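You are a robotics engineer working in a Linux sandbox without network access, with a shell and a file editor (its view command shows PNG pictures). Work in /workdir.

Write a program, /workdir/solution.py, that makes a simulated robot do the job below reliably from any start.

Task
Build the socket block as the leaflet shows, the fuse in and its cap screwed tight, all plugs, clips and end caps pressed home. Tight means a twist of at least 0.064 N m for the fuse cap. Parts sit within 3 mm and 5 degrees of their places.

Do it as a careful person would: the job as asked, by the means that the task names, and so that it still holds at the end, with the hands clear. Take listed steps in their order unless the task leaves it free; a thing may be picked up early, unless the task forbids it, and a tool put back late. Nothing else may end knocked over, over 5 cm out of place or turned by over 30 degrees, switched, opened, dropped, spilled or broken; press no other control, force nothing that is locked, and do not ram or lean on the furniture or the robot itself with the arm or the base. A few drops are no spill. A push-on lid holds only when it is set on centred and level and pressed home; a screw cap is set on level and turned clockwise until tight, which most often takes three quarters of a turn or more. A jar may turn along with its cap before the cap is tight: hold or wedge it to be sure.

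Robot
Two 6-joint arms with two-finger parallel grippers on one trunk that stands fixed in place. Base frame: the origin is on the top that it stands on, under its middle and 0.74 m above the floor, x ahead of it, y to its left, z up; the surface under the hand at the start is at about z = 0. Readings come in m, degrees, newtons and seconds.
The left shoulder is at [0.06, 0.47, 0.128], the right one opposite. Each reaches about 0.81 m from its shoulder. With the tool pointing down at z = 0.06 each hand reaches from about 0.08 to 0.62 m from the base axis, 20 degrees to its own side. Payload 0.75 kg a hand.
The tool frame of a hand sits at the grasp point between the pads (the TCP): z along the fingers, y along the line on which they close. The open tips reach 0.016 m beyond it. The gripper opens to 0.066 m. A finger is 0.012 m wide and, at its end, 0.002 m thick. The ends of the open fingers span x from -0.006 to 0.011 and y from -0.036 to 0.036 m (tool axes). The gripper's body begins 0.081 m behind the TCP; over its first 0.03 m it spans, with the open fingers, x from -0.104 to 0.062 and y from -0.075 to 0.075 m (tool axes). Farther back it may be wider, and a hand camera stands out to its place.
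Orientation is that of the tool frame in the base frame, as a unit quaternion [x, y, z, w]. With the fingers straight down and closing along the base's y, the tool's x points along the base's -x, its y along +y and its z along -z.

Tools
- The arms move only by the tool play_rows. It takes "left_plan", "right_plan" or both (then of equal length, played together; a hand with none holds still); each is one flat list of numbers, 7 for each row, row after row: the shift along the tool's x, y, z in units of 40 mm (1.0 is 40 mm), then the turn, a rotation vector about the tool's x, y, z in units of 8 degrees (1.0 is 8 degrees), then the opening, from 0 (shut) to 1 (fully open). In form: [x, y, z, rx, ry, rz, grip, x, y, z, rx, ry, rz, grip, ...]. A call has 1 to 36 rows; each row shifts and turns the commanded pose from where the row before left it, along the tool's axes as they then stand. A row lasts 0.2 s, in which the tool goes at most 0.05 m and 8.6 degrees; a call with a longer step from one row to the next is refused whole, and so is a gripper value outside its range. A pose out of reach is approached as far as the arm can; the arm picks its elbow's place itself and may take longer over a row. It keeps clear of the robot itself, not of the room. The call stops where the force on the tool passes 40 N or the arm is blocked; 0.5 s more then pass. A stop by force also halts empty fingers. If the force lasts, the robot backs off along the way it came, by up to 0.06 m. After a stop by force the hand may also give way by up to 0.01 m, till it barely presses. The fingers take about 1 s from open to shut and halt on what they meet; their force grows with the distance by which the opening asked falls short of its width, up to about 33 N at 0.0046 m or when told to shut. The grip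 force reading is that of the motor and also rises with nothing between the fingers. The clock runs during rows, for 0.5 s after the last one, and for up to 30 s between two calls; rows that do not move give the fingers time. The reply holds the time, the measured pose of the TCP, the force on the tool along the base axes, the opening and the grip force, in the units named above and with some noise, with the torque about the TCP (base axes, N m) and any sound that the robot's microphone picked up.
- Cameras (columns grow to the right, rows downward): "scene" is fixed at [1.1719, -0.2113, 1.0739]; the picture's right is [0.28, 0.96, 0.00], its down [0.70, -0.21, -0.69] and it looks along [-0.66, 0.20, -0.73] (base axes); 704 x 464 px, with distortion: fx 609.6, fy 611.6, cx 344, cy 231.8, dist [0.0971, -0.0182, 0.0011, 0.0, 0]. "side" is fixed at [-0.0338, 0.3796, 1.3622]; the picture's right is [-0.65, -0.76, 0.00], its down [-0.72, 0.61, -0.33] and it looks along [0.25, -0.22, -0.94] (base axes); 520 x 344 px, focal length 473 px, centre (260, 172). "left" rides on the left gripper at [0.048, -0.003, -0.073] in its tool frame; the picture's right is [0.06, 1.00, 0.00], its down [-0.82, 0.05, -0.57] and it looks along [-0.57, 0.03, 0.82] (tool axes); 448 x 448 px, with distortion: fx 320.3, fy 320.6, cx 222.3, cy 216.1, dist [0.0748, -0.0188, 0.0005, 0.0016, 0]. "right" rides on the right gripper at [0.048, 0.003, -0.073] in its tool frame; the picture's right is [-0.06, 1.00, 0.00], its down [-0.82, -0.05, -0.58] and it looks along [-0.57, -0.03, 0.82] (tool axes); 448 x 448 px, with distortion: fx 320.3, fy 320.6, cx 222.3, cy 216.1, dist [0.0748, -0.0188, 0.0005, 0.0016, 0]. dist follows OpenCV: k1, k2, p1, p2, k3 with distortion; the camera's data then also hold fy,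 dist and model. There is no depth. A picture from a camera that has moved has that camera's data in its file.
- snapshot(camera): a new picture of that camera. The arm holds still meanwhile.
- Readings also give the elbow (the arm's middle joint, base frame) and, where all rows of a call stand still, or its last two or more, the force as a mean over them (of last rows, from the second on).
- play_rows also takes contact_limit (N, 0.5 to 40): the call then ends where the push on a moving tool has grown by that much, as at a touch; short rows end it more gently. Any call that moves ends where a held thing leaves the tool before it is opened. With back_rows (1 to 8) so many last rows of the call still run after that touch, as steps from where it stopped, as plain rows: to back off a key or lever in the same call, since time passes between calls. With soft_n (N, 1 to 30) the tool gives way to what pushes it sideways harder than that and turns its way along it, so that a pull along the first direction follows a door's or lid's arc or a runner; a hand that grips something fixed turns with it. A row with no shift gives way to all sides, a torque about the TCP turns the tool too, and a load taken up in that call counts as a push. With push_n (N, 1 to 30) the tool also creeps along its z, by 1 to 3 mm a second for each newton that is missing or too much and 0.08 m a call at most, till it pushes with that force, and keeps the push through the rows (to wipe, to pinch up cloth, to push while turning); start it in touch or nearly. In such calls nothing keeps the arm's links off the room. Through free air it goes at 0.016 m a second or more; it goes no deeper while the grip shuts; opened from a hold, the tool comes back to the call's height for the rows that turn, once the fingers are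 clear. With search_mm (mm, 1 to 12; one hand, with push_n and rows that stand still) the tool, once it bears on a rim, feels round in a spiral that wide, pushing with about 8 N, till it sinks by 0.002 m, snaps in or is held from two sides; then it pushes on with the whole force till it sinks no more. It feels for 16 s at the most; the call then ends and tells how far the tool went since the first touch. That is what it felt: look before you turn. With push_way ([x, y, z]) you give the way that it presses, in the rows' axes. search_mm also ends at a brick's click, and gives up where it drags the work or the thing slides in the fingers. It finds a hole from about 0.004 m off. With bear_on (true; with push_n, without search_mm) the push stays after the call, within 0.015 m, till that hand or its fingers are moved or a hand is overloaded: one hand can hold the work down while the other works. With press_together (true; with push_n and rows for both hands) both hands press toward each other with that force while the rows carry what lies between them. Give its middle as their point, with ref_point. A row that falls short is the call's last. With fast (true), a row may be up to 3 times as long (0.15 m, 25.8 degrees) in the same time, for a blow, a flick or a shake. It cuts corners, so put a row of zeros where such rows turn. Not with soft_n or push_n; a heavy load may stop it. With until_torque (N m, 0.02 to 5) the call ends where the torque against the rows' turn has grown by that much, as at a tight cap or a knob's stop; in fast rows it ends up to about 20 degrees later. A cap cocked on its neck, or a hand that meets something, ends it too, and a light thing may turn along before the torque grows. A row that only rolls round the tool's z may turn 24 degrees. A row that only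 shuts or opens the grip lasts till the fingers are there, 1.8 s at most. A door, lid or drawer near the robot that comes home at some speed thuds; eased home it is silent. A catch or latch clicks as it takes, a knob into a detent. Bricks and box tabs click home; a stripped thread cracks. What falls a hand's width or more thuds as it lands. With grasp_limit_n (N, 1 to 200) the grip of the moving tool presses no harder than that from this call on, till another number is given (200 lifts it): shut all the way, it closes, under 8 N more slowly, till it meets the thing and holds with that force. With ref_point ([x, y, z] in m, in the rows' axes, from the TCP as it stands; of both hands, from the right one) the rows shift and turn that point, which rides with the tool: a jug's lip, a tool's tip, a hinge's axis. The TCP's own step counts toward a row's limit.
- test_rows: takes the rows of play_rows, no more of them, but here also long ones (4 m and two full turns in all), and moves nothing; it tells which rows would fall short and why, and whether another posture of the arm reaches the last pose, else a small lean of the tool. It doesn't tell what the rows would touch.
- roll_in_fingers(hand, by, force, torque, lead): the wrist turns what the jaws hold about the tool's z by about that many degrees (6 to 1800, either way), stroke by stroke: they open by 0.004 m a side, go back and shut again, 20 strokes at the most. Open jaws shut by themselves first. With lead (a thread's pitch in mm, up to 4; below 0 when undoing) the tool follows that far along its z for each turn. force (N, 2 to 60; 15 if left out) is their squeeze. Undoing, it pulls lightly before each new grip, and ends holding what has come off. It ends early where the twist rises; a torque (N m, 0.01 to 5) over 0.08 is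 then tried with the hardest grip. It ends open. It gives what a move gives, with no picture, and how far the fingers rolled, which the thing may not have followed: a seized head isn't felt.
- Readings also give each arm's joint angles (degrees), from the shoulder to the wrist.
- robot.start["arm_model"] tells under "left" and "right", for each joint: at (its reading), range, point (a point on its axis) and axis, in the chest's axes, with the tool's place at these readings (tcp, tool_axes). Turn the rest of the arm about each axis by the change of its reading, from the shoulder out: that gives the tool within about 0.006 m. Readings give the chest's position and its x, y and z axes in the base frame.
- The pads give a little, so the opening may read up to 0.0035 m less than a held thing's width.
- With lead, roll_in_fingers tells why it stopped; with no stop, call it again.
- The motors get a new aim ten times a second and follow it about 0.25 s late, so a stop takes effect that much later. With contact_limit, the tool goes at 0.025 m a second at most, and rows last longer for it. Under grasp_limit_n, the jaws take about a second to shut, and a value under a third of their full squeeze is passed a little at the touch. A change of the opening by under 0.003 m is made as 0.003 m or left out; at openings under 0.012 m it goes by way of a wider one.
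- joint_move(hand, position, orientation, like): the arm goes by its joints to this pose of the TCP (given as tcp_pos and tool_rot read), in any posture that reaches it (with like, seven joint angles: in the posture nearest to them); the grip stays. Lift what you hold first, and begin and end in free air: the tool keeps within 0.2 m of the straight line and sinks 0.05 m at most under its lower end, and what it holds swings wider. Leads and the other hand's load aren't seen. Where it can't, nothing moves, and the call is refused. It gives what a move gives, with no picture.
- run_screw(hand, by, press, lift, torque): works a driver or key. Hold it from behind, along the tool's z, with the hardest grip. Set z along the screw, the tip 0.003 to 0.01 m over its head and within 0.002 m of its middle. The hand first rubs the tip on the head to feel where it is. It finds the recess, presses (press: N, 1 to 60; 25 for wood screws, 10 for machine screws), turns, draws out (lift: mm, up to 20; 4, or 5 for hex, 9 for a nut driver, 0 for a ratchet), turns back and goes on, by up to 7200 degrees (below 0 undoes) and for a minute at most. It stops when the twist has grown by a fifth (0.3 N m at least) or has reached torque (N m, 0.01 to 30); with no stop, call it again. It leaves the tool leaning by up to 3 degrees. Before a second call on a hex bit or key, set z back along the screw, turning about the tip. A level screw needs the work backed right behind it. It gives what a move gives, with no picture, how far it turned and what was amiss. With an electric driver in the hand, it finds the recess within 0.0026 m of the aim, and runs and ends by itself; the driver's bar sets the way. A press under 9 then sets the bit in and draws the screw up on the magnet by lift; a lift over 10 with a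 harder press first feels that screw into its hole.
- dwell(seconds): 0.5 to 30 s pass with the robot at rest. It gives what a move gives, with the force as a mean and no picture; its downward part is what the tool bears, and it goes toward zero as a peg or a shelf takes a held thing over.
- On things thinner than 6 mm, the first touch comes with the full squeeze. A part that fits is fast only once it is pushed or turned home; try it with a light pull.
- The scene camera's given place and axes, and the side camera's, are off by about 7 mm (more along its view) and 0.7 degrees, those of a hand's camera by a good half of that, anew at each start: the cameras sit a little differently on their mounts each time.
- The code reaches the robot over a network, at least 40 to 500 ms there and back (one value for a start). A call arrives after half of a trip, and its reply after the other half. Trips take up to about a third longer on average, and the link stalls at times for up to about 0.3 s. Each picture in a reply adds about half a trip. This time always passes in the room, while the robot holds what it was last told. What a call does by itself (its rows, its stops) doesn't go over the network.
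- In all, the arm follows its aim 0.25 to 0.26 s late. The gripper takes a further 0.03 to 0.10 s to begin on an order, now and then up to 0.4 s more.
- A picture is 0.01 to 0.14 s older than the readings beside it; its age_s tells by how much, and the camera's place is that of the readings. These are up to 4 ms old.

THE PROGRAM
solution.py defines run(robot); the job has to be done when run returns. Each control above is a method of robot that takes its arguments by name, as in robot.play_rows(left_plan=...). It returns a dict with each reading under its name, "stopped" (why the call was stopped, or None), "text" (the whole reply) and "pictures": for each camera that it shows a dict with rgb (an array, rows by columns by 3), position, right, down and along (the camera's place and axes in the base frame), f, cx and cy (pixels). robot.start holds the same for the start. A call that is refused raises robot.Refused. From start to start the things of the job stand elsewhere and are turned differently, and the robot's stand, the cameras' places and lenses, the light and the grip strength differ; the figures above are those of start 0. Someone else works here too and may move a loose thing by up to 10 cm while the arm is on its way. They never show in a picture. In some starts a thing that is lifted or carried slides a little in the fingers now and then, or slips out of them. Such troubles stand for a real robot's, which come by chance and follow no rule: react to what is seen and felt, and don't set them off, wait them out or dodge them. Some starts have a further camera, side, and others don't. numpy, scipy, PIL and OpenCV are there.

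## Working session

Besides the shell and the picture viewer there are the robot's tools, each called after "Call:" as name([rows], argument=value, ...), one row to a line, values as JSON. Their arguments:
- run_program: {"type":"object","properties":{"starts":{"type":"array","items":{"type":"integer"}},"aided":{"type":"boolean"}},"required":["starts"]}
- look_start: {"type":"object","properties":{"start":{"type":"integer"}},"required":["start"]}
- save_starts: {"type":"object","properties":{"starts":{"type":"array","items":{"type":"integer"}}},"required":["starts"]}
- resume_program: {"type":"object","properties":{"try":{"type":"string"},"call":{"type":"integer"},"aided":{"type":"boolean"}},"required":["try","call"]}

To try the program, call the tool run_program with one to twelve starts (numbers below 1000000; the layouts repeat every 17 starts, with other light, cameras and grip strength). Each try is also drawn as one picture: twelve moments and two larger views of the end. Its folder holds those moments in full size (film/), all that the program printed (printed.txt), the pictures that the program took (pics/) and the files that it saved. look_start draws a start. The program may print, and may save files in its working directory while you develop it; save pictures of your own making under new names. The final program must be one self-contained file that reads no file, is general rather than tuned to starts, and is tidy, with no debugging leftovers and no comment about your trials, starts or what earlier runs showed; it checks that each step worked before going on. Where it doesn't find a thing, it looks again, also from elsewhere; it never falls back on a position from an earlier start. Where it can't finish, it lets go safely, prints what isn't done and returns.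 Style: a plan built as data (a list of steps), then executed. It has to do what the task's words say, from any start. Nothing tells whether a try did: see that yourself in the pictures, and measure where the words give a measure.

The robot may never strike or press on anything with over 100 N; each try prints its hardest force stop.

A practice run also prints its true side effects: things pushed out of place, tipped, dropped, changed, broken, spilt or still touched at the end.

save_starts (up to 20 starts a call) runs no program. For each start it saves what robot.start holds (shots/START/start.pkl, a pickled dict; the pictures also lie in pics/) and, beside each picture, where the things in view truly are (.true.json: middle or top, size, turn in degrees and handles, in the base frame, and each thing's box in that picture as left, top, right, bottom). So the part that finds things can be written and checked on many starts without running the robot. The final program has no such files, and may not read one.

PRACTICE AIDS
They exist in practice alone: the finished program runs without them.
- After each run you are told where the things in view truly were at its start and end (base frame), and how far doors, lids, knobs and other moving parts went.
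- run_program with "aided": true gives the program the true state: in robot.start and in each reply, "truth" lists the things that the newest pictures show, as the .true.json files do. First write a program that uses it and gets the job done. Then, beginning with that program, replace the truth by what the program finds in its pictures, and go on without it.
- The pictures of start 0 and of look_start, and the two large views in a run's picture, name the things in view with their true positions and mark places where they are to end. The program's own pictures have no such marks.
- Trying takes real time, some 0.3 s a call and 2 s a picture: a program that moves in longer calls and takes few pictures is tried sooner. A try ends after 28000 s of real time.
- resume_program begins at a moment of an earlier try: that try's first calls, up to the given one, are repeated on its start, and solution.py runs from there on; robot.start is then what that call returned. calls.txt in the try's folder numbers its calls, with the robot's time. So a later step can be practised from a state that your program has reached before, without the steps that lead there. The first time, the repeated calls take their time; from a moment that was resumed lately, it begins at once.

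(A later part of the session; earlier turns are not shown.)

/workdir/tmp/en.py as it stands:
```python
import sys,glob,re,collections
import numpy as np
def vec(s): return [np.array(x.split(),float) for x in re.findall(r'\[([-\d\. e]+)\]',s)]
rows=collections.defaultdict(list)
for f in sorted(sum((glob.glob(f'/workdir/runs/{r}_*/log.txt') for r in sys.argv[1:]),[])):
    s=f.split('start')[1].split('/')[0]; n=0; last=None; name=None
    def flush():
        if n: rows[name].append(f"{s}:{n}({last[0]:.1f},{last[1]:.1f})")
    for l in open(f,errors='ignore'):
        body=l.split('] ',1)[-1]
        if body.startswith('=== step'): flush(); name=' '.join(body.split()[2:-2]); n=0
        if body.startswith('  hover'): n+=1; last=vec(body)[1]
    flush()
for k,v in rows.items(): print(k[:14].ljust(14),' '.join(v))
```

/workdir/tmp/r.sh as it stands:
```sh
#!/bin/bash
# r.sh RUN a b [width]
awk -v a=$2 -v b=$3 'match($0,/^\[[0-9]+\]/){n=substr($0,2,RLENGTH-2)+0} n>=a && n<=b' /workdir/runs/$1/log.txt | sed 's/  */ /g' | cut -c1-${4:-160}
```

```bash
cd /workdir; grep -a "TROUBLE\|FAILED\|STOPPED\|BLOCKED\|ADRIFT\|MEND\|pressed again\|tamp\|wide look" runs/034_*/log.txt | sed 's/runs.034_start//; s/.log.txt//; s/  */ /g' | cut -c1-130; grep -a "saved s18" runs/034_*/log.txt | sed 's/runs.034_start//; s/.log.txt//' | tr '\n' ' '; echo; python3 tmp/en.py 034 | grep "fuse\|:[3-9]("
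```

```text
77:[139] TROUBLE Trouble('the switch module is no longer where it was') 
77:[155] wide look switch module True
78:[99] wide look switch module True
79:[106] wide look switch module True
79:[668] pressed again end cap [ 0.89 1.62 4.22 -0.36 0.32 0.35] [ 0.69 1.83 1.35 0.68 -0.43 -0.17]
79:[1117] BLOCKED right [ 1.46 1.37 2.08 0.33 -0.24 -0.15] [-7.9, -11.6, -0.9]
79:[1118] TROUBLE Trouble('the clip finds no way into its place') 
79:[1223] TROUBLE Slip('the clip has slid in the right hand') 
79:[1338] TROUBLE Trouble('the clip finds no way into its place') 
80:[356] TROUBLE Trouble('the right hand did not get the grey outlet') 
80:[364] wide look grey outlet True
80:[474] STOPPED right stopped in row 7 (right hand): the held thing left the tool; the commanded pose is now the measured one
80:[474] TROUBLE Slip('the red outlet slipped out of the right hand') 
80:[482] wide look red outlet True
81:[742] TROUBLE Slip('the fuse has met the rim of its holder, and may have swivelled in the fingers') 
81:[1106] BLOCKED left [ 0.19 1.9 -2.79 0.14 0.04 0.06] [6.1, -11.9, -0.2]
81:[1107] TROUBLE Trouble('the clip finds no way into its place') 
81:[1446] TROUBLE Trouble('the purple stick does not go in') 
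81:[1457] BLOCKED right [ 0.08 -1.19 -3.47 -0.53 0.1 -0.06] [9.6, 17.5, 3.7]
81:[1458] TROUBLE Trouble('the purple stick finds no way into its place') 
81:[1468] BLOCKED right [ 0.22 -0.63 -3.09 -0.3 0.19 0.15] [1.7, 2.3, 10.2]
81:[1469] TROUBLE Trouble('the purple stick finds no way into its place') 
81:[1487] wide look purple stick True
81:[1538] BLOCKED left [-0.23 0.06 -3.54 0.54 0.17 -0.05] [0.9, -4.4, 13.2]
81:[1539] TROUBLE Trouble('the purple stick finds no way into its place') 
81:[1551] BLOCKED left [-0.04 0.18 -3.55 0.27 0.15 0.06] [-0.7, 3.1, 11.2]
81:[1552] TROUBLE Trouble('the purple stick finds no way into its place') 
81:[1570] wide look purple stick True
81:[1587] TROUBLE Trouble('no hand can take hold of the purple stick') 
81:[1641] BLOCKED left [-0.29 1.04 -2.94 0.61 0.38 -0.09] [5.9, -11.5, 13.4]
81:[1642] TROUBLE Trouble('the purple stick finds no way into its place') 
81:[1653] BLOCKED left [ 0.38 -0.63 -3.23 0.2 0.14 0.12] [-1.6, 1.9, 8.6]
81:[1654] TROUBLE Trouble('the purple stick finds no way into its place') 
81:[1654] FAILED purple stick the purple stick finds no way into its place
82:[69] BLOCKED left [ 0.47 0.81 -2.86 0.27 0.17 0.28] [-6.3, 13.9, 6.7]
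82:[363] BLOCKED left [-0.11 0.72 -3.04 0.49 0.19 -0.24] [-8.3, 8.0, 1.4]
82:[436] TROUBLE Trouble('the charger module is no longer where it was') 
83:[629] TROUBLE Slip('the fuse has met the rim of its holder, and may have swivelled in the fingers') 
83:[664] TROUBLE Slip('the fuse has met the rim of its holder, and may have swivelled in the fingers') 
83:[1123] BLOCKED left [-0.02 0.48 -2.85 -0.1 0.29 0.21] [-3.3, -1.1, 32.2]
84:[1178] TROUBLE Trouble('the plug timer finds no way into its place') 
84:[1237] pressed again plug timer [ 0.4 -1.45 6.48 2.15 -0.44 -0.02] [ 0.45 -0.26 0.32 1.12 -1.62 -0.96]
84:[1244] MEND plug timer True {'snap': 7, 'pop': 2}
84:[1248] MEND end cap True {'snap': 7, 'pop': 2}
84:[1253] MEND end cap True {'snap': 7, 'pop': 2}
84:[1258] MEND outlet tester True {'snap': 7, 'pop': 2}
84:[1262] MEND clip True {'snap': 7, 'pop': 2}
84:[1267] MEND clip True {'snap': 7, 'pop': 2}
84:[1273] MEND plug timer False {'snap': 7, 'pop': 2}
84:[1291] pressed again plug timer [ 0.93 0.07 0.51 0.3 -0.55 -0.78] [ 0.71 0.87 -0.1 0.34 -1.14 -0.75]
84:[1298] MEND end cap False {'snap': 7, 'pop': 2}
84:[1316] pressed again end cap [ 0.15 0.04 1.15 -1.37 0.14 -0.69] [ 0.13 0.09 1.01 0.09 0.1 -0.41]
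84:[1331] tamp end cap right [-0.05 -0.17 0.05 0.09 0.24 0.17]
84:[1339] STOPPED right stopped in row 6 (right hand): the force on the tool passed its limit at 40 N (the readings are from after
84:[1346] MEND end cap False {'snap': 7, 'pop': 2}
84:[1367] pressed again end cap [ 0.26 -0.51 1.81 1.13 -1.52 -1.06] [-0.11 -0.23 1.42 0.75 -1.21 -1.16]
84:[1381] tamp end cap left [ 0.22 0.22 -0.81 0.08 -0. -0.14]
84:[1396] MEND outlet tester False {'snap': 7, 'pop': 2}
84:[1412] pressed again outlet tester [ 1.13 1.2 0.61 0.19 -0.26 -0.25] [ 0.79 1.39 0.35 0.55 -0.71 -0.32]
84:[1419] MEND clip False {'snap': 7, 'pop': 2}
84:[1436] pressed again clip [ 0.16 0.36 0.99 0.12 -0.54 -0.02] [ 0.12 0.07 0.03 0.59 0.14 -0.04]
84:[1443] MEND clip False {'snap': 7, 'pop': 2}
84:[1458] pressed again clip [-0.11 0.05 0.75 -0.51 -0.97 -0.87] [-0.33 0.11 0.43 0.29 -0.72 -0.22]
84:[1480] wide look phone charger True
77:[1542] saved s18 {'snap': 11} 78:[1448] saved s18 {'snap': 12, 'pop': 1} 79:[1852] saved s18 {'snap': 11} 80:[1561] saved s18 {'snap': 11} 82:[1411] saved s18 {'snap': 11} 83:[1390] saved s18 {'snap': 11} 84:[1763] saved s18 {'snap': 13, 'pop': 3} 
8 fuse         77:1(-1.0,-0.1) 78:1(-0.4,-0.3) 79:1(-0.1,0.1) 80:2(-0.6,0.3) 81:3(-0.2,0.1) 82:1(-0.4,0.3) 83:6(-0.1,0.1) 84:2(-0.7,0.6)
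11 clip        77:2(0.4,-0.4) 78:1(0.4,0.4) 79:28(0.3,0.2) 80:1(0.4,-0.3) 81:6(-0.2,-0.0) 82:1(0.1,-0.0) 83:2(-0.1,-0.3) 84:4(-0.1,0.3)
15 purple stic 77:5(1.0,0.3) 78:1(0.5,-0.4) 79:1(-0.1,0.4) 80:1(0.1,0.0) 81:1(0.2,0.1) 82:1(-0.1,-0.1) 83:1(0.7,1.6) 84:1(0.1,0.0)
```

View /workdir/runs/034_start81/film.png

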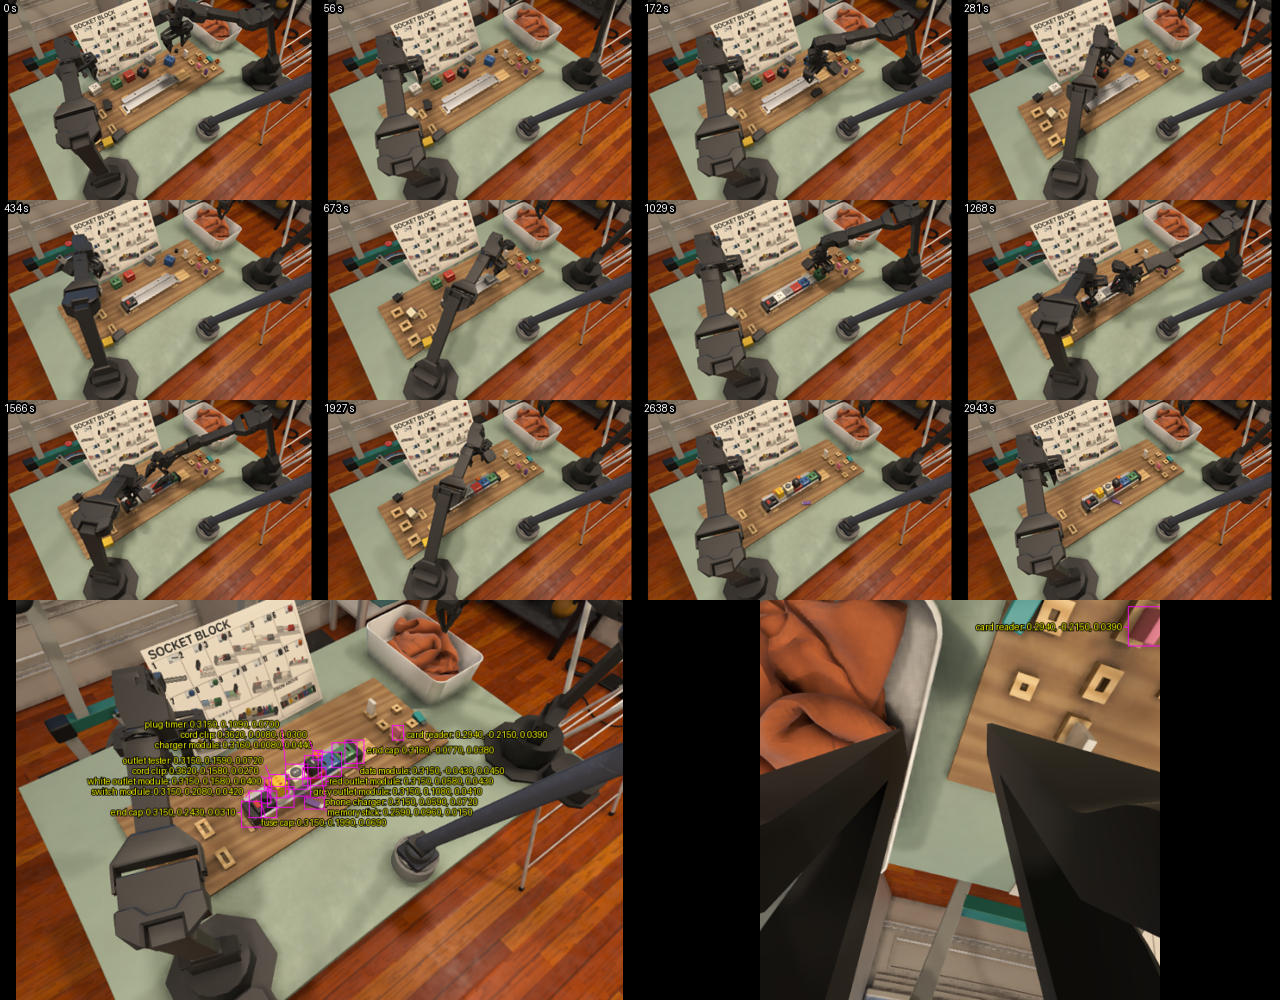

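```bash
cd /workdir && tmp/r.sh 034_start81 1335 1460 175 | grep -av "inspect 1\|confirm\|plan \|at grasp\|closed\|before grasp"
```

```text
[1346] lowered phone charger [ 0.33 -0.15 0.12 -0.05 -0.11 0.07]
[1366] hand over phone charger [ 0.38 1.18 0.61 -0.47 -0.43 -0.18] share 0.91 of 46 <cam 0.92/228 ok 0.4> [0.91, 0.59, 0.69, 0.59, 0.81]
[1379] inspect 2 phone charger [ 1.34 -0.05 1.7 0.02 0.89 -0.01] share 0.84 of 125 lead 20 width 28.9 <cam 0.66/255 ok 0.7> <cam 0.88/212 ok 0.9>
[1379] measure red outlet [ 0.31 -0.08 -0.09 0.09 0.07 0.22] edges 0.81/135 at [ -0.07 -26.39 37.94] -90.1 rail [-1.06 0.89 -0.01]
[1385] hover [0. 0.] [ 0.04 0.28 1.66 0.08 -0.01 -0.08]
[1386] feel 0 [-0.44 0.5 -2.83 -0.03 -0.02 -0.02] [-0.3, 0.4, 2.5]
[1387] feel 2 [-0.33 0.2 -4.42 0.08 0.1 -0.01] [-2.2, 3.3, 2.5]
[1388] feel 4 [-0.59 0.52 -8.21 -0.14 -0.03 -0.07] [5.2, -8.5, 8.4]
[1389] push 10 [-0.39 0.36 9.15 -0.25 0.2 0.41] [ 6.46 -8.03 8.1 ] [0. 0.] bend 62
[1390] push 10 [-0.08 0.29 8.33 -0.25 0.08 0.31] [ 7.07 -7.43 9.3 ] [0. 0.] bend 63
[1391] push 13 [-0.37 0.39 7.33 -0.25 0.08 0.2 ] [ 6.48 -4.33 10.1 ] [0. 0.] bend 63
[1392] push 17 [-0.26 0.38 6.45 -0.25 0.19 0.21] [ 7.87 -7.14 14.1 ] [0. 0.] bend 63
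[1393] push 20 [-0.15 0.47 5.38 -0.25 0.31 0.33] [ 8.66 -8.84 17.2 ] [0. 0.] bend 63
[1394] HEARD snap
[1394] push 23 [-0.28 0.89 0.46 -0.6 0.98 0.73] [ 6.19 -1.43 13.4 ] [0. 0.] bend 63
[1395] pressed phone charger {'snap': 1} [-0.99 1.7 0.63 -0.48 0.98 0.72]
[1403] measure phone charger [ 0.74 -0.2 0.48 -0.31 -1.21 0.12] edges 0.92/79 at [ -0.53 -24.92 77.85] 0.8 rail [-0.84 0.94 0.03]
[1403] RESULT phone charger True [-0.25 1.49 1.11 -0.8 -0.23 0.83]
[1403] saved s14 {'snap': 7}
[1403] === step 15 purple stick t 2433.2
[1407] measure charger module [ 0.02 -2.02 -0.27 -0.06 -0.13 -0.22] edges 0.83/212 at [ -0.07 -76.08 37.94] -89.9 rail [-0.88 0.92 0.05]
[1429] inspect 2 purple stick [-0.87 0.36 -1.43 -0.16 -0.33 0.07] share 0.82 of 75 lead 12 width 17.0 <cam 0.82/192 ok 1.4> <cam 0.88/309 ok 1.0>
[1429] measure charger module [ 0.02 0.39 0.06 0.1 0.19 -0.42] edges 0.85/154 at [ 0.39 -75.74 38. ] -90.3 rail [-1.18 0.96 -0.05]
[1432] hover [0. 0.] [ 0.17 0.09 2.87 0.02 -0.03 -0.06]
[1433] feel 0 [ 0.33 0.52 -0.33 0.18 -0.2 0.11] [0.5, 0.7, 6.4]
[1434] feel 2 [ 0.23 0.6 -1.24 0.02 -0.05 0.13] [-3.7, -3.4, 4.3]
[1435] feel 4 [ 0.14 0.5 -1.73 -0.06 -0.15 0.28] [5.0, 10.5, 3.4]
[1436] feel 7 [-0.45 0.23 -2.38 -0.15 -0.58 0.48] [6.6, 13.1, 8.4]
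[1437] feel 10 [-0.63 0.13 -2.67 -0.21 -0.64 0.23] [2.3, 9.6, 14.1]
[1438] feel 13 [-0.6 -0.59 -4.14 -0.72 -0.69 0.54] [-5.1, -1.0, 12.6]
[1439] push 10 [-0. -0.4 4.96 -0.71 -0.69 0.62] [ 0.63 6.3 12.9 ] [0. 0.] bend 58
[1440] push 13 [-0.17 -0.39 4.8 -0.93 -0.91 0.26] [-3.6 0.62 11.2 ] [0. 0.] bend 58
[1441] push 17 [-0.27 -0.39 4.7 -0.95 -0.95 0.66] [ 5.27 15.28 19.2 ] [0. 0.] bend 58
[1442] push 20 [-0.63 -0.67 4.37 -1.27 -1.48 0.84] [ 1.76 13.79 20.5 ] [0. 0.] bend 58
[1443] push 23 [-1.04 -4.06 0.48 -2.32 -2.14 1.49] [-2.75 11.01 21.1 ] [0. 0.] bend 58
[1444] pressed purple stick {} [-1.32 -5.4 0.52 -2.4 -2.05 1.34]
[1446] inspect 2 purple stick [-1.15 0.13 0.68 -0.04 -0.09 0.06] share 0.56 of 48 lead 12 width 17.0 <cam 0.82/143 ok 1.4> <cam 0.88/307 ok 0.5>
[1446] seen [-0.09 -4.47 -0.27 -2.25 -1.94 1.32]
[1446] TROUBLE Trouble('the purple stick does not go in') 
[1453] inspect 2 purple stick [ 0.25 0.31 -2.41 -0.17 -4.64 -0.03] share 0.73 of 68 lead 12 width 16.7 <cam 0.73/195 ok 1.8> <cam 0.67/321 ok 0.5>
[1453] measure charger module [ 1.94 -0.17 0.13 0.02 -0.04 0.11] edges 0.54/145 at [ 0.53 -75.84 38.13] -90.2 rail [0.38 0.88 0.12]
[1457] BLOCKED right [ 0.08 -1.19 -3.47 -0.53 0.1 -0.06] [9.6, 17.5, 3.7]
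[1458] TROUBLE Trouble('the purple stick finds no way into its place') 
```

```bash
cd /workdir && tmp/r.sh 034_start84 1085 1250 165 | grep -av "inspect 1\|confirm\|plan \|at grasp\|closed\|before grasp" | awk '!/feel [247] /'; grep -a "HEARD" runs/034_start84/log.txt | tr '\n' ' '
```

```text
[1085] inspect 2 plug timer [ -0.24 -0.11 5.76 1.49 -0.2 179.92] share 0.73 of 223 lead 9 width 41.0 <cam 0.78/334 ok 1.8> <cam 0.82/234 ok 0.5>
[1085] measure grey outlet [ 0.02 -0.46 0.36 -0.01 -0.03 -0.69] edges 0.76/96 at [ 0.11 24.33 38.03] -90.7 rail [-1.26 0.91 -0.04]
[1090] inspect 2 plug timer [ 0.15 0.08 0.37 -0.08 1. -0.03] share 0.76 of 242 lead 7 width 41.0 <cam 0.87/383 ok 0.6> <cam 0.82/201 ok 0.9>
[1090] measure grey outlet [ 0.25 1. -0.3 0.06 0.09 0.29] edges 0.86/102 at [ 0.7 25.36 37.74] -90.4 rail [-1.6 0.88 -0.01]
[1094] hover [0. 0.] [ 0.11 0.43 1.62 -0.01 -0.09 0.39]
[1095] feel 0 [ 0.08 -0.27 0.31 -0. -0.06 0.05] [0.2, -0.3, 6.9]
[1102] hover [0.2 0.4] [ 0.3 0.24 1.82 0.1 0.02 -0.08]
[1103] feel 0 [-0.23 0.65 0.48 -0.16 -0.05 0.02] [3.9, -7.5, 8.1]
[1109] hover [0.6 0.2] [ 0.69 0.21 2.42 -0.07 -0.14 -0.01]
[1110] feel 0 [ 0.22 0.36 0.33 -0.22 0.05 -0.14] [1.6, -2.0, 7.7]
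[1117] hover [ 0.8 -0.4] [ 0.88 -0.59 1.61 0. -0.08 0.24]
[1118] feel 0 [ 1.34 -0.81 0.71 -0.17 -0.23 0.21] [1.7, -1.9, 4.3]
[1125] hover [-0.8 -0.6] [-0.52 -0.84 1.06 0.09 0.17 0.09]
[1126] feel 0 [-1. 0.08 0.67 0.09 0.17 0.06] [7.7, -12.1, 3.5]
[1135] hover [0.6 0.8] [0.13 1.16 2.13 0.18 0.09 0.01]
[1136] feel 0 [ 0.65 0.3 0.33 -0.24 -0.28 -0.16] [3.7, -8.1, 13.9]
[1144] hover [-0.2 -1.2] [-0.01 -1.49 1.7 0.09 0.02 -0.22]
[1145] feel 0 [-0.32 -0.79 0.71 -0.09 -0.15 0.04] [5.6, -8.1, 7.4]
[1156] hover [-0.2 1.2] [-0.55 1.18 0.64 -0.24 0.04 0.1 ]
[1157] feel 0 [-0.64 1.38 0.44 -0.24 0.04 0.09] [-6.2, 10.4, -1.8]
[1164] hover [0.8 1. ] [ 0.87 0.86 2.08 0.03 0.12 -0.08]
[1165] feel 0 [ 1.18 0.71 0.38 0.01 -0.21 -0.05] [4.8, -7.7, 8.0]
[1172] hover [-0.8 -0.8] [-0.58 -0.47 1.81 0.09 0. 0. ]
[1173] feel 0 [-0.33 -0.9 0.31 -0.17 -0.21 -0.14] [5.1, -6.2, 11.8]
[1178] TROUBLE Trouble('the plug timer finds no way into its place') 
[1185] inspect 2 plug timer [ 0.13 -0.01 -0.79 -5.99 -0.11 -179.8 ] share 0.74 of 249 lead 2 width 41.0 <cam 0.87/368 ok 1.0> <cam 0.81/184 ok 0.7>
[1185] measure grey outlet [ 0.14 0.15 -0.08 0.03 -0.01 -0.04] edges 0.83/105 at [ 0.75 25.51 37.65] -90.5 rail [-1.54 0.89 -0.07]
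[1191] inspect 2 plug timer [-0.05 -0.27 0.62 0.11 -0.02 0.03] share 0.76 of 223 lead 3 width 41.0 <cam 0.80/373 ok 1.2> <cam 0.86/216 ok 1.2>
[1191] measure grey outlet [-0.12 -1.05 0.32 -0.08 -0.06 -0.37] edges 0.75/102 at [ 0.11 24.4 37.97] -90.8 rail [-1.04 0.95 -0.15]
[1197] hover [0. 0.] [ 0.36 0.23 1.12 -0.04 -0.07 -0.04]
[1198] feel 0 [-0.36 -0.44 0.17 -0.04 0.09 -0.05] [0.4, 0.1, 4.8]
[1202] push 10 [-0.1 1.63 9.54 0.74 -0.23 -0.29] [-2. -0.01 4.2 ] [0. 0.] bend 68
[1203] push 10 [-0.61 -1.11 8.81 -0.01 -0.28 -0.11] [2.37 3.72 8.5 ] [0. 0.] bend 69
[1204] push 13 [ 0.73 3.1 7.6 1.29 -0.5 -0.29] [-10.96 -6.08 7.5 ] [0. 0.] bend 69
[1205] HEARD pop
[1205] push 17 [-1.88 -3.59 6.4 -0.43 -0.02 0.16] [14.89 14.81 16.4 ] [0. 0.] bend 69
[1206] pressed plug timer {'pop': 1} [-0.93 -2.25 6.34 -0.36 -0.11 0.33]
[1208] inspect 2 plug timer [ 0.3 -0.19 0.08 -0.27 2.32 -0.02] share 0.79 of 213 lead 3 width 41.0 <cam 0.76/334 ok 0.9> <cam 0.86/202 ok 0.8>
[1208] seen [-1.11 -3.13 6.27 1.82 -0.37 0.32]
[1216] measure plug timer [ 0.49 0.45 -0.05 0.25 -0.02 0.03] edges 0.85/186 at [-0.72 21.72 81.3 ] -0.5 rail [-0.77 0.97 -0.04]
[1216] RESULT plug timer False [-0.62 -2.68 6.22 2.07 -0.4 0.35]
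[1220] measure grey outlet [-0.92 -1.2 -0.01 0.06 -0.03 0.59] edges 0.65/103 at [-1.02 23.21 37.97] -90.3 rail [-0.74 0.94 0.04]
[1224] measure plug timer [ 0.94 1.29 0.19 0.05 0. -0.51] edges 0.86/186 at [-0.67 21.82 81.48] -0.4 rail [-0.78 0.91 -0.01]
[1224] RESULT plug timer False [ 0.35 -1.4 6.41 2.13 -0.38 -0.16]
[1224] direct 0.010556499 left
[1231] push 10 [-0.07 0.78 5.1 0.77 -0.73 -0.37] [ 3.16 -8.08 15.6 ] [0. 0.] bend 67
[1232] push 13 [-0.02 0.78 4.55 0.6 -0.71 -0.31] [ 4.06 -7.67 17.4 ] [0. 0.] bend 67
[1233] push 17 [-0.2 0.85 4.09 0.6 -0.87 -0.41] [-0.4 -0.5 18.5] [0. 0.] bend 67
[1234] push 20 [-0.28 0.82 3.94 0.58 -1.03 -0.51] [ 2.76 -8.68 24.1 ] [0. 0.] bend 67
[1235] push 23 [ 0.04 1.43 2.67 0.89 -1.52 -1.02] [-6.22 2.95 18.1 ] [0. 0.] bend 67
[1236] HEARD snap
[1236] push 27 [-0.1 1.25 -0.23 0.96 -1.44 -0.81] [ 0.18 2.1 21.7 ] [0. 0.] bend 67
[1237] pressed again plug timer [ 0.4 -1.45 6.48 2.15 -0.44 -0.02] [ 0.45 -0.26 0.32 1.12 -1.62 -0.96]
[1244] measure plug timer [-0.06 0.35 -0.33 -0.92 0.91 0.06] edges 0.85/199 at [-0.61 23.39 75.06] -1.2 rail [-0.8 0.84 -0.01]
[1244] RESULT plug timer True [ 0.39 0.09 -0.01 0.19 -0.71 -0.9 ]
[1244] MEND plug timer True {'snap': 7, 'pop': 2}
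[1248] measure plug timer [0.08 0.05 0.34 0.08 0.16 0.12] edges 0.86/199 at [-0.58 23.32 75.4 ] -1.0 rail [-0.73 0.95 0.03]
[1248] RESULT plug timer True [ 0.47 0.14 0.33 0.27 -0.55 -0.78]
[1248] MEND end cap True {'snap': 7, 'pop': 2}
[113] HEARD snap [589] HEARD snap [864] HEARD snap [964] HEARD snap [1049] HEARD pop [1050] HEARD snap [1052] HEARD snap [1205] HEARD pop [1236] HEARD snap [1456] HEARD pop [1457] HEARD snap [1549] HEARD snap [1599] HEARD snap [1639] HEARD snap [1710] HEARD snap [1754] HEARD snap 
```

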